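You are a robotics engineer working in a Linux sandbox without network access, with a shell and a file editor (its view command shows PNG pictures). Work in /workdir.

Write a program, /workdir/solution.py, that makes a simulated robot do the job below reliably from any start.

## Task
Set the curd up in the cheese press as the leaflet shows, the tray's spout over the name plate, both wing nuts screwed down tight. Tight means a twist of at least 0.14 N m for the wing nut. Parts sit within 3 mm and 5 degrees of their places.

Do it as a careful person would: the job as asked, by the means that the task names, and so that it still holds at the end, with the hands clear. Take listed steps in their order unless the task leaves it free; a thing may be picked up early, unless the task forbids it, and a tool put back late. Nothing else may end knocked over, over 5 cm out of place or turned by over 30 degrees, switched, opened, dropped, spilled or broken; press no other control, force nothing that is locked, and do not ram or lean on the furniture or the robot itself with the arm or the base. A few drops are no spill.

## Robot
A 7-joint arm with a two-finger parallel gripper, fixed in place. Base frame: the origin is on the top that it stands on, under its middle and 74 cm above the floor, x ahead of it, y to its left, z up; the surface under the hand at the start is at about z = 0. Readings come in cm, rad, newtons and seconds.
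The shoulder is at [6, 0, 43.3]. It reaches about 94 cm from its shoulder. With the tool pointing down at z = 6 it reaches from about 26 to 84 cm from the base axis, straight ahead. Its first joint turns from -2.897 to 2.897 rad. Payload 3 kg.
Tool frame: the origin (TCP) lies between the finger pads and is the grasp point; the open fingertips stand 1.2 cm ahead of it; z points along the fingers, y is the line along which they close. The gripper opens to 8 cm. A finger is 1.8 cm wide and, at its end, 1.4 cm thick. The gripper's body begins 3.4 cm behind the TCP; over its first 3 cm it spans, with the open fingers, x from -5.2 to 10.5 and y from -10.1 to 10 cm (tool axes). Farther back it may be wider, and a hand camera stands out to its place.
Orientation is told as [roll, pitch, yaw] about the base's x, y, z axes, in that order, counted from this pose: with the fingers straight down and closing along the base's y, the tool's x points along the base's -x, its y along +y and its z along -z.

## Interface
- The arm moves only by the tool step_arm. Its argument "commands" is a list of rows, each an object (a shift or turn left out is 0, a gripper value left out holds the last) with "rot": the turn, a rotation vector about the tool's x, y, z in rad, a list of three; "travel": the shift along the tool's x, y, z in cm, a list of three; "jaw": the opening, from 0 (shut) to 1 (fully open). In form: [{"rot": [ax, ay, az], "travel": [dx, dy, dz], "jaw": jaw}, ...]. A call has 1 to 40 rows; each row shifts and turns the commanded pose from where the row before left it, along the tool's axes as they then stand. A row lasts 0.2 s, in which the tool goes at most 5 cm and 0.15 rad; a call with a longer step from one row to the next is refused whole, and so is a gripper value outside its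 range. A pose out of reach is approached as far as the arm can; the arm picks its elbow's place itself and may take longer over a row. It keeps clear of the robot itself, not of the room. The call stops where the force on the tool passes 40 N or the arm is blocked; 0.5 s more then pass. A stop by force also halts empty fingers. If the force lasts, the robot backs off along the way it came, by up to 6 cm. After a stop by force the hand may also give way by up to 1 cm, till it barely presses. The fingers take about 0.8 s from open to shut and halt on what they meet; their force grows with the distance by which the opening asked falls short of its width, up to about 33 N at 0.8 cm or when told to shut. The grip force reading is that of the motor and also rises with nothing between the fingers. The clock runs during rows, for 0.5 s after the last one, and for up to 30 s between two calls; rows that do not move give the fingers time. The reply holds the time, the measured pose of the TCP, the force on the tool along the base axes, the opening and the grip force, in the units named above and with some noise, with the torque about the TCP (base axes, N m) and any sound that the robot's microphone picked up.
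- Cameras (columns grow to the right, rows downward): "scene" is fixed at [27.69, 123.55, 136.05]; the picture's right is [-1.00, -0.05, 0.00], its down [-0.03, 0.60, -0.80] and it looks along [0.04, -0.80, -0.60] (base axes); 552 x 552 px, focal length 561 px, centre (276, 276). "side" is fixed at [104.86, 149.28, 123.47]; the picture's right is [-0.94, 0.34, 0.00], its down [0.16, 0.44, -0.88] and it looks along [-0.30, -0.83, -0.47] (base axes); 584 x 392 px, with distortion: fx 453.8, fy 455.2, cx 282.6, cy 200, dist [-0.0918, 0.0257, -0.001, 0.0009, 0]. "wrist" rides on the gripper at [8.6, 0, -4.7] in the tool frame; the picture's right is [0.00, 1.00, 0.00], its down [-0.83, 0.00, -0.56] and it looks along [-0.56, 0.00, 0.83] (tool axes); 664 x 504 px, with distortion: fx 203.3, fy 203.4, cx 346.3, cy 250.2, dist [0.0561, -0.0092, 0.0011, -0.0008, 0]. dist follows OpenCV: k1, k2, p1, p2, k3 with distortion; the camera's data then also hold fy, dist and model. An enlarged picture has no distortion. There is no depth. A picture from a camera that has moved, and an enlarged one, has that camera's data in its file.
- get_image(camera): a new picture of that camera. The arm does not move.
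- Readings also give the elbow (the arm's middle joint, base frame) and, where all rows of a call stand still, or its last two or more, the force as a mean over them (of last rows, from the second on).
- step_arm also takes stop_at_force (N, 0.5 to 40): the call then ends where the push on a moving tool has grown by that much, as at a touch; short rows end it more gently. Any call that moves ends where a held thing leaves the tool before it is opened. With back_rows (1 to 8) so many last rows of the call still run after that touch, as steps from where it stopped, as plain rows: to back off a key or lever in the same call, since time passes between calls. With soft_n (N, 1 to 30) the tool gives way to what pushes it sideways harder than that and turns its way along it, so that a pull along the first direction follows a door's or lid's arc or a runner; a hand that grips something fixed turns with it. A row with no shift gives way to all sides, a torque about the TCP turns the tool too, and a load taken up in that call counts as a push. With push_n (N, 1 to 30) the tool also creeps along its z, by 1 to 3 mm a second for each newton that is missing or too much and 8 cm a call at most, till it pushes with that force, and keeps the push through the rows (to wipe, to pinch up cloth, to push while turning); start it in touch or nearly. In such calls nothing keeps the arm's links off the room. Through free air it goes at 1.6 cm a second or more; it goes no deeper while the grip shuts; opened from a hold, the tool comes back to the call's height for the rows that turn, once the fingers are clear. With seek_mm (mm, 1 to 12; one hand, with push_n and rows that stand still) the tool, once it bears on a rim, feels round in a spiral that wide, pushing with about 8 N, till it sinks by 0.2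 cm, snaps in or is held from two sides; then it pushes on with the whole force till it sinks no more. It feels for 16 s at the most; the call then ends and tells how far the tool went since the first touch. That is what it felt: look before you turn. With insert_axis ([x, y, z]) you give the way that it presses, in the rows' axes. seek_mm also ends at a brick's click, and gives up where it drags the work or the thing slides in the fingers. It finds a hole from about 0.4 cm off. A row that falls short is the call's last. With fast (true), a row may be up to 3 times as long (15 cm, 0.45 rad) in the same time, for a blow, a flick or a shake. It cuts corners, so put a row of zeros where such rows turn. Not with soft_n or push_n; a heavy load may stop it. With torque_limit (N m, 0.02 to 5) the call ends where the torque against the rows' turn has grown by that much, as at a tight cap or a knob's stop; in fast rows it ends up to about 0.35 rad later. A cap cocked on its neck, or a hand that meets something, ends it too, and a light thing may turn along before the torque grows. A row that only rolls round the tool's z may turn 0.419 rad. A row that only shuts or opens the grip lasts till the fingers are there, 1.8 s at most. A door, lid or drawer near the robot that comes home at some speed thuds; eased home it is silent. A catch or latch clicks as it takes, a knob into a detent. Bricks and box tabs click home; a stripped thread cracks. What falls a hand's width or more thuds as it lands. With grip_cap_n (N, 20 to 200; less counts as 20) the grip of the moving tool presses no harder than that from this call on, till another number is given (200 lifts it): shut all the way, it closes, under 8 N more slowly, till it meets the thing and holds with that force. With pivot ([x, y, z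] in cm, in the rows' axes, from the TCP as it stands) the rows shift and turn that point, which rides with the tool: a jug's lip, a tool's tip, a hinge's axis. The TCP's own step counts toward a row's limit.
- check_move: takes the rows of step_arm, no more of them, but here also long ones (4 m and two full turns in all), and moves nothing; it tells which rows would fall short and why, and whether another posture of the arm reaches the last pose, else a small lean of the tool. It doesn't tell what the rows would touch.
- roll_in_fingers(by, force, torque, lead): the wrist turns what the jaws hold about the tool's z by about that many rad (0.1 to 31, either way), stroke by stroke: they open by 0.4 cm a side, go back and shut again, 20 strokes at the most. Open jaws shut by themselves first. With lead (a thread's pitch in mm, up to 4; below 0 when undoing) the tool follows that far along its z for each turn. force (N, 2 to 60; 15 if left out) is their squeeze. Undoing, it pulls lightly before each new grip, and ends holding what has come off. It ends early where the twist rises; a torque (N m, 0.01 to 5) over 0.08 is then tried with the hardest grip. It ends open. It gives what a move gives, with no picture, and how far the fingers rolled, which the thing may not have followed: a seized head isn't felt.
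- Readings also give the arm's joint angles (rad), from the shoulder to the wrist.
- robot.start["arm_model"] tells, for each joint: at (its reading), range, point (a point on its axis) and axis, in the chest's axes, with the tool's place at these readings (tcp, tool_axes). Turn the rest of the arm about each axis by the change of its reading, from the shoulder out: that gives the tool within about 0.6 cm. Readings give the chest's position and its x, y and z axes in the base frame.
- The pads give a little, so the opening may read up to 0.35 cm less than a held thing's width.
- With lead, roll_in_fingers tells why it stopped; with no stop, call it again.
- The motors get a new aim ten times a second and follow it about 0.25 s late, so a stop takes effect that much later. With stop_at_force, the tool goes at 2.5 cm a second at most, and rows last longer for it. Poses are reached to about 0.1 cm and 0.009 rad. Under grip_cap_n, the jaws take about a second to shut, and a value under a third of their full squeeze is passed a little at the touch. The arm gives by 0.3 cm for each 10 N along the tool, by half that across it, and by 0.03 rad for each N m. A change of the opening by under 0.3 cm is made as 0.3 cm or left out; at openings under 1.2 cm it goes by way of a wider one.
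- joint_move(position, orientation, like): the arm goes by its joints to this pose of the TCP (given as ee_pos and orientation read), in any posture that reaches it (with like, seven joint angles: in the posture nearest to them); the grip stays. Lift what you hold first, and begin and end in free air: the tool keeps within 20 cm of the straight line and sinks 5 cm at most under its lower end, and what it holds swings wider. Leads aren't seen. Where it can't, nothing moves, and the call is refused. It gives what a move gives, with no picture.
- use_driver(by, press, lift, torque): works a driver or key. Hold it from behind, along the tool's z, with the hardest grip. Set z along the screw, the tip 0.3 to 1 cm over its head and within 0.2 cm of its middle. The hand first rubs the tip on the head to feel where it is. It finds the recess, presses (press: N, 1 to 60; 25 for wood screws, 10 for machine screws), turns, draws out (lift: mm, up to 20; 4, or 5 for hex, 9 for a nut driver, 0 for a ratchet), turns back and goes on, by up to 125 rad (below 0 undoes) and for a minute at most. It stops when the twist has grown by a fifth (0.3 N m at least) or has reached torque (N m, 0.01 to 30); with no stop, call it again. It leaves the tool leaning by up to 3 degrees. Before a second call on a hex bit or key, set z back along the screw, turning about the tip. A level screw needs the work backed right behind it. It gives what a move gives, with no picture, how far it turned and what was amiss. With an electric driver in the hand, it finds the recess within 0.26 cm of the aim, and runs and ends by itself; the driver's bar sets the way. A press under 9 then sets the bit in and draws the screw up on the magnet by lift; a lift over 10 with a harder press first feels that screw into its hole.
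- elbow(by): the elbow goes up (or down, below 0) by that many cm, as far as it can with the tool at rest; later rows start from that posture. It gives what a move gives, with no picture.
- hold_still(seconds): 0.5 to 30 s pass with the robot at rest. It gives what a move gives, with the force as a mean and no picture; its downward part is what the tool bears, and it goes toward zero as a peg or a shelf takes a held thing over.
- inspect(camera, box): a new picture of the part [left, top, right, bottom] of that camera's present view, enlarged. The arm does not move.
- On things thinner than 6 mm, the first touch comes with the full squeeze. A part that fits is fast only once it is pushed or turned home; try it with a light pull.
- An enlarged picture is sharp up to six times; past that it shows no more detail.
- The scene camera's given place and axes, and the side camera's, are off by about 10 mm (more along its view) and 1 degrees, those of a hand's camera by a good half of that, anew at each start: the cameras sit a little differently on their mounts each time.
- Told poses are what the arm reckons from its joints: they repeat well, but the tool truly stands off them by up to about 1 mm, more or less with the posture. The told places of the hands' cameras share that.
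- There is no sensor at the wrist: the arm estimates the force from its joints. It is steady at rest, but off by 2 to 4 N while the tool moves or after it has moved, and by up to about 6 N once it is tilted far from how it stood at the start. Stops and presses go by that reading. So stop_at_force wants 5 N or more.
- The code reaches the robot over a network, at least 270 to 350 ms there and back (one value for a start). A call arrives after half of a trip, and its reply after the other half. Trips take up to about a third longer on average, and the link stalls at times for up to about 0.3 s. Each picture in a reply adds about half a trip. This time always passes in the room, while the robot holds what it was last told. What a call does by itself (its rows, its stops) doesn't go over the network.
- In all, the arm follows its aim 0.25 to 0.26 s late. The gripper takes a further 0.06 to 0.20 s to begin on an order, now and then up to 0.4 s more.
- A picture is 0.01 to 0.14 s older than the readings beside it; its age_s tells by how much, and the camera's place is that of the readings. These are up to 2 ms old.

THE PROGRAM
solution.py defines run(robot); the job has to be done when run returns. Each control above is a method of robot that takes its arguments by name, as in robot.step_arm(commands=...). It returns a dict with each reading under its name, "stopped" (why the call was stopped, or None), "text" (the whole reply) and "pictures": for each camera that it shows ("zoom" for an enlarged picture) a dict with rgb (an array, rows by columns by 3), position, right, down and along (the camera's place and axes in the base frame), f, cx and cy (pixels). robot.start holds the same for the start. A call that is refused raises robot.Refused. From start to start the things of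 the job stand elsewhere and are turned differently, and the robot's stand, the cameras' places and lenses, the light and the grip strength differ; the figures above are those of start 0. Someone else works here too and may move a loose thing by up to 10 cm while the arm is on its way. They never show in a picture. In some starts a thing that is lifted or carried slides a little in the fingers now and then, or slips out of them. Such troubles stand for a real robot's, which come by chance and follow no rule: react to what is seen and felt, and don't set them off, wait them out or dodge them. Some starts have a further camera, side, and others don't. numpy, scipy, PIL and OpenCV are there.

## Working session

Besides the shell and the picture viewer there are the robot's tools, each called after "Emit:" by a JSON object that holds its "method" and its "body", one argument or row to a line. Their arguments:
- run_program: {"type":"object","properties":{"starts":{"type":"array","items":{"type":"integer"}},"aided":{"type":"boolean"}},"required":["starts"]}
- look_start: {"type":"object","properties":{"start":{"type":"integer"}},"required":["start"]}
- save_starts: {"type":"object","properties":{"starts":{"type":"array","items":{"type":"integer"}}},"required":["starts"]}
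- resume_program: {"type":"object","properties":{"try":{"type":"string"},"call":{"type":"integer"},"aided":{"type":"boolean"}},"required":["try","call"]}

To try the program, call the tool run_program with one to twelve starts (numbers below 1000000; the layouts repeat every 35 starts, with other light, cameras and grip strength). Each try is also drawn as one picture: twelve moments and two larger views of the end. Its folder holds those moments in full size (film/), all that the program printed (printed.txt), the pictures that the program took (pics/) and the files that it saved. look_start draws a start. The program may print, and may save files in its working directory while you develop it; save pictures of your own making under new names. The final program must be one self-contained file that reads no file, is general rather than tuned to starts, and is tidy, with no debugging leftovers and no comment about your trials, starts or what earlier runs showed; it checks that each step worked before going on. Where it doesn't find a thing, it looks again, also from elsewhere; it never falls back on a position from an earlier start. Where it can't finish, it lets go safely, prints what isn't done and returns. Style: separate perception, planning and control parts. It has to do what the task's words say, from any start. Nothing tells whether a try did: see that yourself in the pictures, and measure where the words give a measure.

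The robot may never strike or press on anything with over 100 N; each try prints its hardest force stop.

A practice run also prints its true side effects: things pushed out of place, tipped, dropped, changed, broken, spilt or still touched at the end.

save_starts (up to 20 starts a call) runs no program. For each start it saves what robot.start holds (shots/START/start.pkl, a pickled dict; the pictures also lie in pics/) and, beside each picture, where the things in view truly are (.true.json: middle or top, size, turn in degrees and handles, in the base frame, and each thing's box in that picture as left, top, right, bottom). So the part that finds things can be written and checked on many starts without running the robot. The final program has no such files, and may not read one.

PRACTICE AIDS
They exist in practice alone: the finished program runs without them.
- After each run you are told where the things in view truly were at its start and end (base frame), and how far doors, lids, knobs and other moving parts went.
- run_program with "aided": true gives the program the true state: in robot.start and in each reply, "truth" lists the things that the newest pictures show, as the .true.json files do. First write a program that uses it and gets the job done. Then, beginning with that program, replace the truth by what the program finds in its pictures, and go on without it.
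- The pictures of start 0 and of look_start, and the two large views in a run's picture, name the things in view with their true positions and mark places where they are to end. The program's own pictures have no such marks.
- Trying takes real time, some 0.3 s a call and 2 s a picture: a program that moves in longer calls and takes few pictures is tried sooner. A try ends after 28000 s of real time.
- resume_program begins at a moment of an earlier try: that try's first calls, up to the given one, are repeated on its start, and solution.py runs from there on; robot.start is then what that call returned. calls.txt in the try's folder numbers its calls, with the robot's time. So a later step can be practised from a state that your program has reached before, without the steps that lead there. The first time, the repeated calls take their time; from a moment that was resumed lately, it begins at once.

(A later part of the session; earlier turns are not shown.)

```bash
cd /workdir; cat src/i_run.py; cat src/h_screw.py
```

```text
# ======================================================================================
# Control: the job
# ======================================================================================

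MOST_SETBACKS = 14


class Job(Screwer):
    def __init__(self, robot):
        super().__init__(robot)
        self.tightened = []

    def prepare(self):
        for _ in range(3):
            try:
                self.survey(self.find_press())
                return self.measure_press()
            except Setback as setback:
                print("While looking round:", setback)
        raise GiveUp("the press could not be measured")

    def fetch(self, step):
        """Takes a part for a step from where it lies to its seat, laying it anew if need be."""
        scene, moves = self.scene, 0
        seat = seat_of(step, scene.press)
        noted = sorted((part for part in scene.loose if part.kind is step.kind),
                       key=lambda part: np.linalg.norm((part.middle - seat.p)[:2]) > 3)
        if not noted:
            raise Setback("none is in sight")
        part, views = self.examine(noted[0])
        if step.kind is not NUT_KIND and sits_in_place(step, part, scene.press):
            return scene.note_seated(step, part)
        for _ in range(8):
            transfer = self.planner.transfer(part, step, moves)
            if not transfer:
                self.planner.unreached.clear()
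                self.make_room(part, step)
            elif not self.pick_up(step.kind, transfer.pick, views):
                part = min((p for p in scene.loose if p.kind is step.kind),
                           key=lambda p: np.linalg.norm(p.middle - part.middle))
            elif not transfer.to_seat:
                part, views = self.examine(self.put_aside(transfer.put.part.axis[2] > 0.85))
                moves += 1
            elif step.kind is NUT_KIND:
                return scene.note_seated(step, self.insert(step))
            else:
                part, views = self.check_seat(step, self.insert(step).pose.R)
                if step in scene.seated:
                    return None
        raise Setback("it was not brought into a good grip")

    def make_room(self, part, step):
        """Moves aside a neighbour that keeps the hand from a part."""
        for rough in self.planner.in_the_way(part, step):
            neighbour, views = self.examine(rough)
            transfer = self.planner.relocation(neighbour, EASY)
            if transfer:
                if self.pick_up(neighbour.kind, transfer.pick, views):
                    self.put_aside(transfer.put.part.axis[2] > 0.85,
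                                   [Body(KEPT_FREE, Pose(p.middle * (1, 1, 0)))
                                    for p in (part, neighbour)])
                return
        raise Setback("no way to take it was found")

    def carry_out(self, step, tight=False):
        """Works on a step till it is done, taking stock anew after each setback."""
        self.planner.unreached.clear()
        for self.setbacks in range(MOST_SETBACKS):
            try:
                if self.setbacks:
                    self.recover(step)
                if step not in self.scene.seated:
                    self.fetch(step)
                if step.kind is NUT_KIND and (self.scene.seated[step].p[2] > NEAR_WASHER):
                    self.run_down(step)
                if tight:
                    self.tighten(step)
                    self.tightened.append(step)
                return
            except Setback as setback:
                print(f"Setback with the {step.kind.name}: {setback}")
        raise GiveUp(f"the {step.kind.name} gave too many setbacks")

    def free_hand(self):
        """Puts down what the hand holds, opens it and lifts it."""
        if self.still_holds():
            self.put_aside(True)
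        self.arm.set_jaws(min(max(self.arm.width + 1.0, 3.0), FULL_OPENING))
        self.arm.follow([self.kinematics.within_span(self.arm.tool.shifted(4 * Z), 0, FULL_STRETCH)])

    def recover(self, step):
        """Frees the hand and looks for the step's part: on its seat, then all round."""
        scene, seat = self.scene, seat_of(step, self.scene.press)
        left_there = not self.still_holds() and np.linalg.norm((self.arm.tool.p - seat.p)[:2]) < 10
        self.free_hand()
        scene.seated.pop(step, None)
        scene.update()
        self.measure_press()
        if left_there or step.kind is NUT_KIND:
            score, part, _ = self.look_at_seat(step, seat.R)
            if score > SURE and sits_in_place(step, part, scene.press):
                return scene.note_seated(step, part)
        if self.setbacks % 3:
            return self.survey(slant=0.4 * (self.setbacks % 2 == 0))
        return self.survey(self.overview(self.kinematics.azimuth(scene.press.pose.p)), spread=1.25)

    def run(self):
        self.prepare()
        for step in LEAFLET_STEPS:
            self.carry_out(step)
        for step in reversed(NUT_STEPS):
            self.carry_out(step, tight=True)

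    def left_to_do(self):
        seated = self.scene.seated if self.scene else ()
        return ([f"seat a {step.kind.name}" for step in LEAFLET_STEPS if step not in seated]
                + ["tighten a wing nut" for step in NUT_STEPS if step not in self.tightened])

    def withdraw(self):
        """Lets go safely and takes the hand well clear."""
        arm = self.arm
        try:
            self.free_hand()
        except (Setback, arm.robot.Refused):
            if self.still_holds():
                arm.feel(arm.tool.shifted(-arm.tool.p[2] * Z), GENTLE, 6)
                self.let_go(self.grip)
        clear = arm.tool.shifted(Z * max(0, 34 - arm.tool.p[2]))
        arm.follow([self.kinematics.within_span(clear, *EASY_SPAN)])


def run(robot):
    job = Job(robot)
    try:
        job.run()
        print("The press is set up, and both wing nuts are tight.")
    except (GiveUp, robot.Refused) as reason:
        print(f"Stopped, as {reason}. Not done: {', '.join(job.left_to_do())}.")
    job.withdraw()


# ======================================================================================
# Control: screwing the wing nuts down
# ======================================================================================

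STROKE, WING_LAG = 210 * DEG, 40 * DEG
ROUND_HUB, CLEAR_OF_WINGS, OVER_NUT = 1.95, 5.2, 1.85
NEAR_WASHER = WASHER_KIND.seat + 0.5 + 0.27
FAST, SLOW, INCH = 0.41, 0.08, 0.035
# The twist is read to about 0.15 N m, so the aim lies well over the 0.14 N m that is asked.
TIGHT = 0.55
BEARING = 5.0


class Screwer(Handler):
    """Turns a nut half a turn a stroke: the pads stand loosely round its hub and push its wings."""

    def nut_on(self, step):
        return Part(NUT_KIND, self.scene.press.pose @ self.scene.seated[step])

    def stroke_pose(self, nut, left):
        """The tool on a nut, with so much of the stroke still before it."""
        kinematics = self.kinematics
        yaw = (kinematics.azimuth(nut.pose.p) - (kinematics.low[6] + kinematics.high[6]) / 2
               - STROKE / 2 + left)
        return Pose(nut.pose.p + OVER_NUT * Z, tool_axes(yaw))

    def stroke_left(self, nut):
        left = heading(self.arm.tool.R) - heading(self.stroke_pose(nut, 0).R)
        return (left + 1) % (2 * np.pi) - 1

    def measure_nut(self, step):
        """With the open fingers round a nut, looks at it from both ends of a stroke."""
        arm, nut, views = self.arm, self.nut_on(step), []
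        for left in sorted((0.0, STROKE), key=lambda left: abs(left - self.stroke_left(nut))):
            arm.roll(self.stroke_left(nut) - left, FAST, CLEAR_OF_WINGS)
            views.append(self.look(padded(nut, 0.9)))
        score, seen = best(refit(nut.turned(R), views, (0.4,), slack(0.3, 0.3, 0.3, 15), (), 0.4)
                           for R in yaws(8, np.pi))
        if score < 0.4:
            raise Setback("the wing nut is not seen on its post")
        self.scene.note_seated(step, seen)

    def reach_round_nut(self, step):
        tool = self.stroke_pose(self.nut_on(step), 0.0)
        self.arm.set_jaws(CLEAR_OF_WINGS)
        self.travel(tool.shifted(3 * Z))
        if self.arm.feel(tool, GENTLE, 7):
            raise Setback("the fingers met something beside the wing nut")
        self.measure_nut(step)

    def stroke(self, step, pace):
        """One stroke; tells whether it ended with the nut tight.

        Wings that resist force the pads apart, so the grip force tells a real twist from noise.
        """
        arm, nut = self.arm, self.nut_on(step)
        wings = heading(nut.pose.R) - heading(self.stroke_pose(nut, 0).R)
        to_turn = (wings - WING_LAG - 0.2) % np.pi + 0.2
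        left = min(to_turn + WING_LAG, STROKE)
        arm.roll(self.stroke_left(nut) - left, FAST, CLEAR_OF_WINGS)
        arm.settle(self.stroke_pose(nut, left), 0.09)
        idle, jaws, tight = arm.torque[2], ROUND_HUB, False
        for _ in range(20):
            bearing = arm.grip_force > BEARING and jaws is None
            arm.roll(INCH if bearing else left, pace, jaws, torque_limit=0.3 if pace < FAST else 0.6)
            left, jaws = self.stroke_left(nut), None
            tight = arm.grip_force > 2 * BEARING and arm.torque[2] - idle > TIGHT
            if tight or left < (-0.2 if arm.grip_force > BEARING else 0.05):
                break
        arm.set_jaws(CLEAR_OF_WINGS)
        turned = max(0.0, to_turn - left)
        self.scene.seated[step] = self.scene.press.pose.inv() @ Pose(
            nut.pose.p - Z * turned / (2 * np.pi) * THREAD_PITCH, turn(-Z * turned) @ nut.pose.R)
        return tight

    def leave_nut(self):
        self.arm.set_jaws(CLEAR_OF_WINGS)
        self.arm.follow([self.arm.tool.shifted(4 * Z)], 1.5)

    def run_down(self, step):
        """Spins a nut down till it is about to bear on its washer."""
        self.reach_round_nut(step)
        while self.scene.seated[step].p[2] > NEAR_WASHER:
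            before = self.scene.seated[step].p[2]
            for _ in range(5):
                if self.scene.seated[step].p[2] > NEAR_WASHER and self.stroke(step, FAST):
                    return self.leave_nut()
            expected = self.scene.seated[step].p[2]
            self.measure_nut(step)
            if before - expected > 0.2 > 2 * (before - self.scene.seated[step].p[2]):
                raise Setback("the wing nut does not follow the thread")
        return self.leave_nut()

    def tighten(self, step):
        self.reach_round_nut(step)
        if not any(self.stroke(step, SLOW) for _ in range(12)):
            raise Setback("the wing nut does not come tight")
        self.measure_nut(step)
        self.leave_nut()
```

```bash
cd /workdir; cat src/g_control.py
```

```text
# ======================================================================================
# Control: moving the arm and taking pictures
# ======================================================================================

# Paces, in cm a row.
CREEP, GENTLE, CAREFUL, BRISK = 0.14, 0.45, 0.75, 4.5
MAX_ROWS, SHORT_SWEEP, LONG_SWEEP = 40, 0.2, 1.2
NO_WAY = "no way was found"


class Setback(Exception):
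    """Something went otherwise than planned, and the step has to be begun anew."""


class GiveUp(Exception):
    """The job cannot be finished."""


class Arm:
    def __init__(self, robot):
        self.robot = robot
        self.lens = robot.start["pictures"]["wrist"]
        self.mount, self.careful = CAMERA_IN_TOOL, False
        self._read(robot.start)

    def _read(self, reply):
        lean = Rotation.from_euler("xyz", reply["orientation"]).as_matrix()
        self.tool = Pose(reply["ee_pos"], lean @ FINGERS_DOWN)
        self.width, self.joints = reply["width"], np.array(reply["joint angles"])
        self.force, self.torque = np.array(reply["contact_force"]), np.array(reply["ft_torque"])
        self.grip_force = reply["gripper_force"]
        return reply.get("stopped")

    def rows(self, poses, pace):
        rows, here = [], self.tool
        limits = (min(pace, CAREFUL), 0.07) if self.careful else (pace, 0.14)
        for pose in poses:
            for there in straight(here, pose, *limits):
                rows.append({"rot": rotvec(here.R.T @ there.R).tolist(),
                             "travel": here.local(there.p).tolist()})
                here = there
        return rows

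    def send(self, rows, **options):
        """Runs the rows; tells why the arm stopped, if it did."""
        for batch in np.array_split(rows, -(-len(rows) // MAX_ROWS)):
            stopped = self._read(self.robot.step_arm(commands=list(batch), **options))
            if stopped:
                return stopped
        return None

    def false_alarm(self, stopped):
        return bool(stopped) and "left the tool" in stopped and self.grips_something()

    def follow(self, poses, pace=BRISK, **options):
        """Moves through the poses, and goes on after a false alarm about the grip."""
        stopped = self.send(self.rows(poses, pace), **options)
        if self.false_alarm(stopped):
            rest = poses[int(np.argmin([self.miss(pose) for pose in poses])):]
            stopped = self.send(self.rows(rest, pace), **options)
        return stopped

    def sweep_to(self, pose, joints):
        """Goes to a pose and posture by the joints; tells why the arm stopped, if it did."""
        lean = Rotation.from_matrix(pose.R @ FINGERS_DOWN).as_euler("xyz")
        aim = {"position": pose.p.tolist(), "orientation": lean.tolist(), "like": joints.tolist()}
        try:
            stopped = self._read(self.robot.joint_move(**aim))
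            if self.false_alarm(stopped):
                stopped = self._read(self.robot.joint_move(**aim))
        except self.robot.Refused:
            stopped = NO_WAY
        return stopped

    def grips_something(self, least_width=0.0):
        """Whether the jaws bear on a thing, at once or after a pause."""
        for pause in (1.5, 0):
            if self.width > max(0.08, least_width) and self.grip_force > 0.7:
                return True
            if pause:
                self.wait(pause)
        return False

    def miss(self, pose):
        return pose.apart_from(self.tool)

    def settle(self, pose, within=0.045):
        for _ in range(4):
            if self.miss(pose) < within:
                break
            if self.follow([pose], 2.0):
                raise Setback("the hand met something")

    def feel(self, pose, pace, force):
        """Moves straight to a pose; tells whether a touch ended the move."""
        return self.follow([pose], pace, stop_at_force=force)

    def roll(self, by, pace, jaws=None, **options):
        """Rolls about the tool's z by so many rad a row, first setting the jaws if told to."""
        count = int(np.ceil(abs(by) / pace))
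        first = [] if jaws is None else [{"jaw": jaws / FULL_OPENING}]
        return self.send(first + [{"rot": [0, 0, by / max(count, 1)]}] * count + [{}], **options)

    def reaches(self, poses):
        reply = self.robot.check_move(commands=self.rows(poses, 12.0)[:MAX_ROWS])
        return "fall short" not in reply["text"]

    def wait(self, seconds):
        self._read(self.robot.hold_still(seconds=seconds))

    def set_jaws(self, *widths):
        """Takes the jaws through some widths, and on to the last if a stop halts them."""
        rows = [{"jaw": float(np.clip(width / FULL_OPENING, 0, 1))} for width in widths] + [{}]
        if self.send(rows):
            self.send(rows[-2:])

    def seek_down(self):
        """Pressing lightly downward, feels round in a small spiral till the hand sinks."""
        self.send([{}, {}], push_n=5, seek_mm=3, insert_axis=(-self.tool.R[2]).tolist())

    def view(self, points=None, most=6.0):
        """A picture of the hand's camera, enlarged to the points if there are any."""
        if points is None:
            picture = self.robot.get_image(camera="wrist")["pictures"]["wrist"]
        else:
            whole = View(self.lens, np.zeros(3), self.width)
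            whole.eye = self.tool @ self.mount
            pixels = whole.project(points).clip(0, whole.size)
            low, high = pixels.min(0), pixels.max(0)
            size = whole.size / np.clip(min(whole.size / np.maximum(high - low, 1)), 1, most)
            corner = np.clip((low + high - size) / 2, 0, whole.size - size)
            frame = [float(v) for v in (*corner, *(corner + size))]
            picture = self.robot.inspect(camera="wrist", box=frame)["pictures"]["zoom"]
        return View(picture, self.tool.p, self.width, self.mount)


class Rover:
    """Takes the hand about the scene, clear of what is known to stand there, and looks."""

    def __init__(self, robot):
        self.arm, self.kinematics = Arm(robot), Kinematics(robot.start)
        self.scene = self.planner = self.held = None
        self.grip_width, self.setbacks = 0.0, 0
        self.grey = np.zeros(3)

    def travel(self, target, then=None):
        """Goes to a target; if it can't, that is ruled out, with the pose meant to follow it."""
        arm = self.arm
        if target is None:
            raise Setback("no free pose was found for the hand")
        goal = target, self.kinematics.posture_for(target, then)
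        for slowly in (arm.careful, False, False):
            route = self.planner.route((arm.tool, arm.joints), goal, arm.width, self.held)
            done = self.glide(route) if slowly else all(map(self.take_posture, route))
            if done and arm.miss(target) < 0.5:
                return
        self.planner.unreached += [target, then or target]
        raise Setback("the arm fell short of a pose")

    def glide(self, route):
        """Takes the hand along a route by rows, which shake a lightly held part less."""
        postures = [self.arm.joints, *route]
        poses = [self.kinematics.tool_at(joints) for ends in zip(postures, route)
                 for joints in sweep(*ends)[1:]]
        return self.arrived(poses[-1], self.arm.follow(poses))

    def take_posture(self, goal, start=None):
        """Turns the joints evenly to a posture; tells whether they got there.

        A sweep that is long or is refused is halved, and a short one that is refused goes by rows.
        """
        arm = self.arm
        start = arm.joints if start is None else start
        turns, pose = np.abs(goal - start), self.kinematics.tool_at(goal)
        if turns.max() < 0.012:
            return True
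        stopped = NO_WAY if turns[:-1].max() > LONG_SWEEP else arm.sweep_to(pose, goal)
        if stopped is NO_WAY and turns.max() > SHORT_SWEEP:
            middle = (start + goal) / 2
            return self.take_posture(middle, start) and self.take_posture(goal, middle)
        if stopped is NO_WAY:
            stopped = arm.follow([pose], 3.0)
        return self.arrived(pose, stopped)

    def arrived(self, pose, stopped):
        self.check_hold()
        if stopped:
            raise Setback("the hand was stopped on its way")
        return self.arm.miss(pose) < 1.0

    def note_held(self, part):
        self.held, self.arm.careful = part, bool(part and part.kind.soft)

    def still_holds(self):
        if self.held and not self.arm.grips_something(0.6 * self.grip_width):
            self.note_held(None)
        return self.held is not None

    def check_hold(self):
        if self.held and not self.still_holds():
            raise Setback("the part has slipped from the fingers")

    def look(self, points=None, most=6.0):
        view = self.arm.view(points, most)
        if self.scene:
            screens = self.scene.screens + self.scene.loose
            if self.held:
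                screens.append(self.held.placed(view.tool @ self.held.pose))
            view.balance(self.scene.board, screens, self.grey)
            self.grey = view.grey
        return view

    def look_from(self, points, distance, frame=None, **wishes):
        """Goes to a viewpoint for the points and takes a picture of them, or of a frame."""
        self.travel(self.planner.viewpoint(points, distance, self.arm.tool, **wishes))
        return self.look(points if frame is None else frame)

    def look_from_two_sides(self, points, distance, frame, slant):
        first = self.look_from(points, distance, frame, slant=slant)
        sight = unit(points.mean(0) - first.eye.p)
        return [first, self.look_from(points, distance, frame, slant=slant, earlier=[sight])]

    def overview(self, azimuth):
        radial = turn(Z * azimuth)[:, 0]
        pose = Pose(np.r_[self.kinematics.shoulder[:2], 48] + 43 * radial,
                    tool_axes(azimuth, 15 * DEG))
        if self.scene:
            self.travel(pose)
        else:
            self.take_posture(self.kinematics.posture_for(pose))
        return self.look()

    def calibrate(self):
        """(support, pose) of the camera on the hand: from a wide picture, then from close-ups."""
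        arm = self.arm
        arm.set_jaws(FULL_OPENING)
        arm.mount = CAMERA_IN_TOOL
        arm.mount = camera_mount([self.look(arm.tool([(0, -8, 0), (0, 8, 0)]), 1.3)] * 2, 1.5)[1]
        fingers = [Body(open_fingers_shape([side]), arm.tool) for side in SIDES]
        return camera_mount([self.look(padded(finger, 0.8), 5.5) for finger in fingers], 0.4)

    def find_press(self):
        """Looks round for the press, and sets the scene up by it."""
        ahead, mount = self.kinematics.azimuth(self.arm.tool.p), (0.0, None)
        for tries, aside in enumerate((0, 35, -35, 70, -70, 15, -15)):
            overview = self.overview(np.clip(ahead + aside * DEG, -2.2, 2.2))
            if mount[0] < 0.8:
                mount = best([mount, self.calibrate()])
            self.arm.mount = mount[1] or CAMERA_IN_TOOL
            overview.eye = overview.tool @ self.arm.mount
            score, press = best(press_near(overview, place) for place in press_candidates(overview))
            if press:
                score, press = press_near(self.look(padded(press, 5)), press.pose.p)
            if score > SURE and mount[0] > 0.8 - 0.07 * tries:
                break
        else:
            raise GiveUp("the press was not found")
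        if press.pose.local(np.zeros(3))[1] > 0:
            press = press.turned(turn(Z * np.pi))
        self.set_scene(press, overview)
        self.check_name_plate(overview)
        return overview

    def set_scene(self, press, overview):
        self.scene = Scene(press)
        self.planner = Planner(self.kinematics, self.scene)
        overview.balance(self.scene.board, self.scene.screens, self.grey)
        self.grey = overview.grey
        self.scene.note_surroundings(overview, [])

    def check_name_plate(self, overview):
        """Makes sure of the side on which the name plate is, and turns the scene if need be."""
        press, yellow = self.scene.press, np.zeros(2)
        for side, slant in itertools.product(SIDES, (0.5,)):
            sight = unit(press.pose.R @ (0, -side * np.tan(slant), -1))
            view = self.look_from(press.pose([(x, 0, z) for x in (-12, 12) for z in (2, 18)]), 30,
                                  padded(press, 3), slant=slant, towards=sight)
            score, press = refit(press, [view], (0.6, 0.25), slack(1, 0.05, 0.1, 3))
            yellow = np.maximum(yellow, name_plate_sides(press, view))
            if abs(yellow[0] - yellow[1]) > 0.08:
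                break
        if yellow[1] > yellow[0]:
            self.set_scene(press.turned(turn(Z * np.pi)), overview)
        else:
            self.scene.press = press

    def measure_press(self):
        """Fixes the press's pose from two sides; seeks it afresh if it has been moved."""
        scene = self.scene
        press = scene.press
        for least in (1.2 * SURE, 0.9 * SURE):
            points = press.pose([(x, y, 5) for x in (-8, 8) for y in (-6, 6)])
            views = self.look_from_two_sides(points, 27, padded(press, 2.5), 0.35)
            score, press = press_again(press, views, scene.stack)
            if score > least:
                scene.press = press
                return scene.update()
            view = self.look_from(points, 40, padded(press, 12))
            score, found = best(press_near(view, place) for place in press_candidates(view))
            if score > 0.7 * SURE:
                askew = found.pose.R[:, 0] @ press.pose.R[:, 0] < 0
                press = found.turned(turn(Z * np.pi * askew))
        raise Setback("the press is not where it was")

    def survey(self, overview=None, spread=1.0, slant=0.0):
        """Pictures the board and the table round it tile by tile, and notes what lies there."""
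        scene, views = self.scene, []
        for x, y in ((-26, -14), (-26, 10), (0, 10), (26, 10), (26, -14), (0, -14)):
            centre = np.array([x * spread, y * spread, 1])
            inner, frame = (scene.board.pose([centre + (a * wide, b * 0.88 * wide, 0)
                                              for a in SIDES for b in SIDES])
                            for wide in (8, 17 * spread))
            try:
                views.append(self.look_from(inner, 38, frame, slant=slant))
            except Setback as setback:
                print("A tile was left out:", setback)
        if overview:
            scene.note_surroundings(overview, views)
        scene.note_loose_parts(views)

    def examine(self, rough):
        """A close look from two sides at a part noted earlier: (the part, the views)."""
        scene, kind = self.scene, rough.kind
        screens = scene.screens + scene.others(rough)
        part, views, sights = rough, [], []
        for _ in range(3):
            views.append(self.look_from(
                around(part.middle + 0.3 * Z, min(0.5 * kind.shape.reach, 0.6 * kind.shape.middle[2])),
                15 + 1.3 * kind.shape.reach, padded(part, 2.0), slant=0.45, earlier=sights))
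            sights.append(unit(part.middle - views[-1].eye.p))
            score, found = locate(kind, part.middle, views[-2:], scene.ground, screens, len(views) > 1)
            if score < 0.5 * SURE:
                break
            part = found
            if len(views) > 1 and all(likeness(part, [view], screens, give=0.15) > 0.9 * SURE
                                      for view in views[-2:]):
                scene.loose = scene.others(rough) + [part]
                return part, views[-2:]
        scene.false_leads.append(rough)
        scene.loose = scene.others(rough)
        raise Setback(f"the {kind.name} is not where it was noted")
```

```bash
cd /workdir; cat src/d_search.py
```

```text
# ======================================================================================
# Perception: finding things
# ======================================================================================

SLIDE, DIRECTIONS = 12, 8
SURE = 0.4


def grain(shape):
    """The step, in cm, by which a shape's outline is slid over a picture."""
    return float(np.clip(0.07 * shape.reach, 0.12, 0.5))


def edge_maps(patch):
    """How clearly each cell of a patch shows an edge across each of several directions."""
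    gx, gy = (cv2.Sobel(patch, -1, 1 - k, k) / 4 for k in (0, 1))
    xx, xy, yy = ((a * b).sum(-1) for a, b in ((gx, gx), (gx, gy), (gy, gy)))
    a = (np.arange(DIRECTIONS, dtype=np.float32) * np.pi / DIRECTIONS)[:, None, None]
    across = np.sqrt(np.abs(xx * np.cos(a) ** 2 + xy * np.sin(2 * a) + yy * np.sin(a) ** 2))
    pure = np.maximum(across - 1.3 * np.roll(across, DIRECTIONS // 2, axis=0), 0)
    return np.array([cv2.GaussianBlur(p / (p + 0.08), (0, 0), 0.6) for p in pure])


def slide_outline(view, shape, rotations, middle, colours=None):
    """Slides a shape in each rotation over the picture round middle.

    Gives each rotation's best score, and the pixel at which the shape's middle then lies.
    """
    step = grain(shape) * view.pixels_per_cm(middle)
    half = int(2 * shape.reach / grain(shape)) + SLIDE
    size, centre = 2 * half + 1, view.project(middle)
    grid = centre + step * (np.dstack(np.meshgrid(np.arange(size), np.arange(size))) - half)
    body = Body(shape, Pose(middle - shape.middle))
    maps = edge_maps(view.strips(body, grid, 0.55 * step)) * view.inside(grid)
    slides = np.array(list(itertools.product(range(-SLIDE, SLIDE + 1), repeat=2)))

    def cells(points):
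        pixels = view.project((points - shape.middle) @ rotations.transpose(0, 2, 1) + middle)
        index = np.clip(np.round((pixels - centre) / step), SLIDE - half, half - SLIDE) + half
        return pixels, (index @ (1, size)).astype(np.int32)

    every = max(1, (len(shape.points) + len(shape.walls)) // 130)
    points, tangents, seen = shape.edges((view.eye.p - middle) @ rotations + shape.middle, every)
    pixels, index = cells(points)
    ahead = cells(points + 0.01 * tangents)[0] - pixels
    direction = np.round(np.arctan2(ahead[..., 0], -ahead[..., 1]) / np.pi * DIRECTIONS)
    index += (direction % DIRECTIONS).astype(np.int32) * size ** 2
    shifts = (slides @ (1, size)).astype(np.int32)
    scores = np.array([maps.take(i[s, None] + shifts).mean(0) for i, s in zip(index, seen)])
    if colours:
        patch = view.tint(colours, grid)
        scores *= [0.3 + patch.take(i[:, None] + shifts).mean(0) for i in cells(shape.filling)[1]]
    return scores.max(1), centre + step * slides[scores.argmax(1)]


def peaks(image, radius, least):
    """The pixels (column, row) that top an image within radius, highest first."""
    size = 2 * int(radius) + 1
    tops = (image > least) & (image >= cv2.dilate(image, np.ones((size, size))))
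    rows, columns = np.nonzero(tops)
    return np.c_[columns, rows][np.argsort(-image[rows, columns])]


def best(finds):
    """The first in rank of some (score, body) pairs."""
    return max(finds, key=lambda find: find[0], default=(0.0, None))


def refit(body, views, spans, leeway, screens=(), least_shown=0.7):
    """The best of several fits, one from each span, as (support, body)."""
    bodies = [fit(body, views, narrowing(span), leeway, screens) for span in spans]
    return best((support(b, views, screens, least_shown), b) for b in bodies)


def camera_mount(views, reach):
    """(support, pose): where the camera truly sits on the hand, from a view of each open finger.

    It is sought up to reach from where the views have it, and further along its line of sight.
    """
    tool, eye = views[0].tool, views[0].eye
    both = list(dict.fromkeys(views))

    def from_start(shift):
        H, b = np.eye(3) * 1e-3, np.zeros(3)
        for side, view in zip(SIDES, views):
            finger = open_fingers_shape([side])
            middle = tool(finger.middle)
            ray = view.ray(slide_outline(view, finger, tool.R[None], middle + shift)[1][0])
            across = np.eye(3) - np.outer(ray, ray)
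            H, b = H + across, b + across @ (eye.p - middle)
        fingers = Body(open_fingers_shape(SIDES), tool.shifted(np.linalg.solve(H, b)))
        fingers = fit(fingers, both, [0.2, 0.12, 0.07, 0.04, 0.025, 0.02], slack(1, 1, 1, 1))
        return support(fingers, both), fingers.pose.inv() @ eye

    for view in views:
        view.screens = []
    return best(from_start(eye.R @ shift * reach)
                for shift in itertools.product((-1, 0, 1), (-1, 0, 1), (-1.5, 0, 1.5)))


def press_candidates(view):
    """Places where something green and large enough for the bed may lie on the table."""
    logs = view.logs(1.5)
    green = np.minimum(logs[..., 1] - logs[..., 0], logs[..., 1] - logs[..., 2] + 0.05) > 0.1
    grid = np.dstack(np.meshgrid(*[np.arange(-110.0, 111)] * 2, [BED_TOP]))
    top = sample(green.astype(np.float32), view.project(grid))
    top *= view.shows(grid.reshape(-1, 3)).reshape(top.shape)
    score = cv2.GaussianBlur(top, (0, 0), 4.5) - cv2.GaussianBlur(top, (0, 0), 13)
    places = [grid[row, column] for column, row in peaks(score, 8, 0.2)]
    return [p for p in places if np.linalg.norm(p[:2]) < 90]


def press_near(view, place, screens=()):
    """(support, body) for the press near a place, whichever way round it stands."""
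    middle, rotations = np.r_[place[:2], PRESS.middle[2]], yaws(45, np.pi)
    scores, pixels = slide_outline(view, PRESS, rotations, middle)
    starts = [Pose(view.on_level(pixels[k], middle[2]) - PRESS.middle, rotations[k])
              for k in np.argsort(-scores)[:2]]
    return best(refit(Body(PRESS, pose), [view], (1.2, 0.7), slack(2, 0.05, 0.1, 5), screens)
                for pose in starts)


def press_again(press, views, screens):
    """(support, body) for the press, sought all round its last pose if that fits badly."""
    leeway = slack(1, 0.05, 0.1, 3)
    found = refit(press, views, (0.8, 0.4, 0.15), leeway, screens, 0.4)
    for reach in (2.0, 1.0, 0.5):
        if found[0] < 1.5 * SURE:
            starts = [found[1].placed(found[1].pose.shifted(reach * R[0])) for R in yaws(8)]
            found = best([found] + [refit(start, views, (0.6 * reach,), leeway, screens, 0.4)
                                    for start in starts])
    return found


def name_plate_sides(press, view):
    """How yellow the strip is along each long side of the bed, the -y side first."""
    strip = np.mgrid[-2.5:2.6:0.25, 6.4:7.0:0.05, 1.8:3.4:0.2].reshape(3, -1).T
    shares = []
    for side in SIDES:
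        points = press.pose(strip * (1, side, 1))
        shares.append(view.tint(YELLOW, view.project(points)[None]).mean()
                      * view.shows(points, [press]).mean())
    return np.array(shares)


def find_leaflets(board, overview, views):
    """The leaflet that faces the board from a long side, in a list; empty if none is seen."""
    u, v = np.mgrid[-19:20:5.4, 0.06:1:0.17].reshape(2, -1)
    face = np.c_[u, 9.6 * v, 26.5 * v]
    beside = np.vstack([face[:6] - 4 * X, face[-6:] + 4 * X, face[::6] * X - 2 * Y])
    feet = np.mgrid[-50:51:1.5, 14:36:1.5, 0:1].reshape(3, -1).T
    paper = cv2.GaussianBlur(overview.tint(PAPER, overview.grid(1)), (0, 0), 2)
    guesses = []
    for side, askew in itertools.product(yaws(2), range(-12, 13, 4)):
        places = board.pose(feet @ side.T)
        R = board.pose.R @ side @ turn(Z * askew * DEG)
        inner, outer = (sample(paper, overview.project(places[:, None] + p @ R.T)).mean(1)
                        for p in (face, beside))
        k = np.argmax(inner - outer)
        guesses.append((inner[k] - outer[k], Pose(places[k], R)))
    guesses.sort(key=lambda guess: -guess[0])
    score, leaflet = best(refit(Body(LEAFLET, pose), [overview, *views], (3.0,),
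                                slack(3, 0.1, 0.3, 5)) for _, pose in guesses[:4])
    return [leaflet] if max(score, guesses[0][0]) > 0.3 else []


def cloth_heights(relief, views, screens):
    """A generous mound wherever the views agree on a broad patch of yellow or green."""
    every = 4
    cells = np.moveaxis(np.indices(np.array(relief.heights.shape) // every), 0, -1) * every
    places = relief.places(cells + every / 2, 1.5)
    seen, coloured = np.zeros((2, *places.shape[:2]))
    for view in views:
        shown = view.shows(places.reshape(-1, 3), screens).reshape(seen.shape)
        seen += shown
        coloured += shown * (view.tint(YELLOW + GREEN, view.project(places)) > 0.15)
    patch = (coloured > 0.7 * seen).astype(np.uint8)
    for operation, size in ((cv2.MORPH_CLOSE, 3), (cv2.MORPH_OPEN, 17), (cv2.MORPH_DILATE, 3)):
        disc = cv2.getStructuringElement(cv2.MORPH_ELLIPSE, (size, size))
        patch = cv2.morphologyEx(patch, operation, disc)
    inward = cv2.distanceTransform(patch, cv2.DIST_L2, 3) * every * relief.CELL
    return cv2.resize(np.minimum(2.0 * inward, 11), relief.heights.shape[::-1])


def circle_votes(view, kind, pixels, cell):
    """How clearly the circles of a kind show round each of a grid of pixels."""
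    step = np.linalg.norm(np.median(np.diff(pixels, axis=0), axis=(0, 1)))
    maps = edge_maps(view.strips(Part(kind, Pose()), pixels, 0.5 * step))
    votes = 1.0
    for radius in kind.circles:
        ring = 0.0
        for k in range(2 * DIRECTIONS):
            a = k * np.pi / DIRECTIONS
            shift = np.round(radius / cell * np.array([np.sin(a), np.cos(a)])).astype(int)
            ring += np.roll(maps[k % DIRECTIONS], -shift, (0, 1)) / (2 * DIRECTIONS)
        votes = votes * ring
    return votes ** (1 / len(kind.circles))


def sightings(kind, view, scene):
    """(strength, place) for the spots in a view that look most like a part of this kind."""
    size = min(kind.shape.reach, 1.5 if kind is CROSSBAR_KIND else 3.0)
    cell = max(0.13, max(kind.circles) / 16 if kind.circles else size / 7)
    rim = view.on_level(np.array([(0, 0), (0, 1), (1, 0), (1, 1)]) * view.size, 2.0)[:, :2]
    low, high = view.eye.p[:2] + np.clip([rim.min(0), rim.max(0)] - view.eye.p[:2], -50, 50)
    pixels = view.project(np.dstack(np.meshgrid(np.arange(low[0], high[0], cell),
                                                np.arange(low[1], high[1], cell), [2.0])))
    tint = view.tint(kind.colours, pixels) * view.inside(pixels)
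    inner, outer = (cv2.GaussianBlur(tint, (0, 0), share * size / cell) for share in (0.5, 1.3))
    strength = inner - outer
    if kind.circles:
        strength = circle_votes(view, kind, pixels, cell) * np.minimum(3 * inner, 1)
    found = []
    for column, row in peaks(strength.astype(np.float32), size / cell, 0.04)[:25]:
        pixel = pixels[row, column]
        place = scene.ground.landing(view.eye.p, view.ray(pixel), min(kind.shape.middle[2], 1.0))
        if scene.may_hold_part(place) and view.shows(place[None], scene.fixtures)[0]:
            level = scene.ground.under(place) + kind.shape.middle[2]
            found.append((strength[row, column], view.on_level(pixel, level)))
    return found[:4]


def likeness(part, views, screens, least_shown=0.7, give=0.0):
    """How well the views bear out both the edges and the colour of a part."""
    tints = [0.0]
    for view in views:
        points = part.pose(part.shape.filling)
        points = points[view.shows(points, screens)]
        if len(points) > 5:
            tints.append(view.tint(part.kind.colours, view.project(points)[None]).mean())
    rise = abs(part.pose.axis[2]) if part.kind.reversible else part.pose.axis[2]
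    return (support(part, views, screens, least_shown, give) * min(1.0, 0.2 + 2.5 * max(tints))
            * (0.75 if rise < np.cos(part.kind.usual_lean * DEG) else 1.0))


def resting(kind, rotation, view, pixel, middle, ground):
    """The part, turned so, that lies on the ground near middle and shows at a pixel."""
    corners = (kind.shape.corners - kind.shape.middle) @ rotation.T
    for _ in range(2):
        level = (ground.under(middle + 0.85 * corners) - corners[:, 2]).max()
        middle = view.on_level(pixel, np.clip(level, middle[2] - 1.5, middle[2] + 1.5))
    return Part(kind, Pose(middle - rotation @ kind.shape.middle, rotation))


def laid_flat(part, ground):
    """The part set exactly upright or on its side on level ground, if it nearly lies so."""
    axis = part.pose.axis
    flat = unit(axis * (1, 1, 0)) if abs(axis[2]) < 0.5 else np.sign(axis[2]) * Z
    if angle(axis, flat) > 16 * DEG:
        return None
    part = part.turned(swing(axis, flat))
    low = part.corners[part.corners[:, 2] < part.corners[:, 2].min() + 0.3]
    levels = ground.under(low.mean(0) + 0.5 * (low - low.mean(0)))
    sink = part.corners[:, 2].min() - levels.max()
    if abs(sink) > 0.7 or np.mean(levels > levels.max() - 0.2) < 0.45:
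        return None
    return part.placed(part.pose.shifted(-sink * Z))


def sharpened(part, views, ground, screens, span):
    """(likeness, part) after a fit; lying flat is taken where it fits about as well."""
    part = fit(part, views, narrowing(span), slack(1, 0.3, 10, 10), screens)
    score, flat = likeness(part, views, screens), laid_flat(part, ground)
    if flat:
        tilt = 0.1 if abs(flat.pose.axis[2]) > 0.5 else 1.0
        flat = fit(flat, views, narrowing(0.6 * span), slack(1, 0.02, tilt, 10), screens)
        flat_score = likeness(flat, views, screens, give=0.15 * (len(views) > 1))
        if flat_score > 0.9 * score:
            return max(score, flat_score), flat
    return score, part


def by_its_spout(tray, views, screens):
    """(support, tray), turned by quarters till its spout lies where the views show one."""
    turned = [tray.placed(tray.pose @ Pose(R=R)) for R in yaws(4)]
    return best((support(Body(SPOUT, t.pose), views, screens, give=0.12), t) for t in turned)


def locate(kind, place, views, ground, screens, thorough=False):
    """(likeness, part) for the part of this kind that fits best near a place."""
    def margin(view):
        return min(*view.project(place), *view.size - view.project(place))

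    def fits_from(view, middle):
        scores, pixels = slide_outline(view, kind.shape, kind.attitudes, middle, kind.colours)
        level = kind.attitudes[:, 2, 2] > 0.999
        return fits([resting(kind, kind.attitudes[k], view, pixels[k], middle, ground)
                     for k in {*np.argsort(-scores)[:3], np.argmax(scores * level)}])

    def fits(starts):
        return [sharpened(part, views, ground, screens, 2 * grain(kind.shape)) for part in starts]

    views = sorted((v for v in views if v.shows(place[None], screens)[0]), key=margin)[:-3:-1]
    found = fits_from(views[0], place) if views else []
    score, part = best(found)
    if score < 0.5 * SURE:
        return score, part
    if thorough or score < 1.4 * SURE:
        found += fits_from(views[-1], part.middle)
        part = best(found)[1]
    if kind is TRAY_KIND:
        return best(fits([by_its_spout(part, views, screens)[1]]))
    if thorough:
        found += fits(part.turned(turn(R[0] * 10 * DEG)) for R in yaws(4))
    return best(found)


def find_parts(kind, count, views, scene, taken):
    """Up to count parts of a kind, the likeliest first, away from the bodies taken."""
    def apart(place, bodies):
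        return all(body.distance(place) > 0.3 and np.linalg.norm(body.middle - place) > 1.5
                   for body in bodies)

    spots = sorted((spot for view in views for spot in sightings(kind, view, scene)),
                   key=lambda spot: -spot[0])
    found, tried = [], []
    for _, place in spots:
        sure = [part for score, part in found if score > 1.3 * SURE]
        if len(sure) >= count or len(tried) > count + 7:
            break
        if apart(place, taken + sure) and all(np.linalg.norm((place - p)[:2]) > 5 * grain(kind.shape)
                                              for p in tried):
            tried.append(place)
            score, part = locate(kind, place, views, scene.ground, scene.screens)
            if score > 0.6 * SURE and scene.may_hold_part(part.middle):
                piled = any(np.linalg.norm((part.middle - body.middle)[:2]) < 0.5 * body.shape.reach
                            for body in taken if body.shape is not CROSSBAR)
                found.append((score * scene.trust_in(part) * (0.5 if piled else 1), part))
    parts = []
    for _, part in sorted(found, key=lambda find: -find[0]):
        if apart(part.middle, taken + parts):
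            parts.append(part)
    return parts[:count]


def in_hand(expected, view):
    """(support, part) for a held part, which may have slid or swung between the pads.

    One picture does not tell how far off a coil is, so only a plain change counts for it.
    """
    axes, pads, coil = view.tool.R, view.tool(PAD_MIDDLE), expected.shape.coil
    leeway = (slack_along(axes, (0.001, 0.001, 0.1), (0.05, 4, 0.05)) if coil
              else slack_along(axes, (0.15, 0.04, 0.1), (1.5, 4, 1.5)))

    def from_start(drop, swung, span):
        pose = Pose(pads - drop * Z, turn(axes[:, 1] * swung * DEG)) @ expected.pose.shifted(-pads)
        part = fit(expected.placed(pose), [view], narrowing(span), leeway, about=pads)
        return support(part, [view], least_shown=0.3), part

    score, part = best(from_start(0, 0, span) for span in (0.35, 0.15))
    if score < 0.6:
        drops = np.arange(0, max(1.3, expected.shape.middle[2]) + 0.1, 0.43)
        other = best(from_start(drop, swung, 0.4)
                     for drop in drops for swung in (0, -12, 12, -28, 28))
        if other[0] > 1.15 * score:
            score, part = other
    if coil and np.linalg.norm(part.corners - expected.corners, axis=1).max() < 0.25:
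        return score, expected
    return score, part


class Scene:
    """What is known to stand where. Seated parts are kept in the press's axes."""

    def __init__(self, press):
        self.press, self.board = press, Body(BOARD, press.pose)
        self.stand, self.leaflets = Body(ROBOT_STAND, Pose()), []
        self.cloth = Relief(press.pose)
        self.loose, self.seated, self.false_leads = [], {}, []
        self.update()

    def update(self):
        """Builds the reliefs anew: of what parts may lie on, and of that with the leaflet."""
        self.ground = Relief(self.board.pose).with_bodies([self.board, self.press, *self.stack])
        self.standing = self.ground.with_bodies(self.leaflets)

    @property
    def stack(self):
        return [Part(step.kind, self.press.pose @ pose) for step, pose in self.seated.items()]

    @property
    def fixtures(self):
        return [self.stand, *self.leaflets]

    @property
    def screens(self):
        return [self.press, *self.fixtures, *self.stack]

    def others(self, part):
        """The loose parts but for the one that lies where this part does."""
        return [p for p in self.loose
                if p.kind is not part.kind or np.linalg.norm(p.middle - part.middle) > 1.5]

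    def everything(self):
        return self.standing.with_bodies([self.stand, *self.loose], self.cloth.heights)

    def may_hold_part(self, place):
        return bool((np.abs(self.board.pose.local(place)[:2]) < (56, 42)).all() and place[2] < 20
                    and self.standing.under(place) < self.ground.under(place) + 2
                    and self.cloth.under(place) < 5)

    def trust_in(self, part):
        """Lessened beside a cloth, and for each time that a closer look found no such part."""
        doubts = sum(lead.kind is part.kind and np.linalg.norm(lead.middle - part.middle) < 2
                     for lead in self.false_leads)
        return 0.5 ** doubts * (0.65 if self.cloth.under(around(part.middle, 3)).any() else 1)

    def note_seated(self, step, part):
        pose = Pose(part.pose.p, swing(part.pose.axis, Z) @ part.pose.R)
        self.seated[step] = self.press.pose.inv() @ pose
        if step.kind is not NUT_KIND:
            self.seated[step].p[2] = step.kind.seat
        self.loose = self.others(part)
        self.update()

    def note_surroundings(self, overview, views):
        if views:
            self.board = refit(self.board, views, (1.0, 0.3), slack(0.5, 0.02, 0.05, 1))[1]
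        self.leaflets = find_leaflets(self.board, overview, views) or self.leaflets
        self.cloth = Relief(self.board.pose)
        self.cloth.heights[:] = cloth_heights(self.cloth, [overview, *views], self.screens)
        self.update()

    def note_loose_parts(self, views):
        wanted = collections.Counter(s.kind for s in LEAFLET_STEPS if s not in self.seated)
        self.loose = []
        for kind, count in wanted.items():
            self.loose += find_parts(kind, count, views, self, self.loose + self.stack)
```

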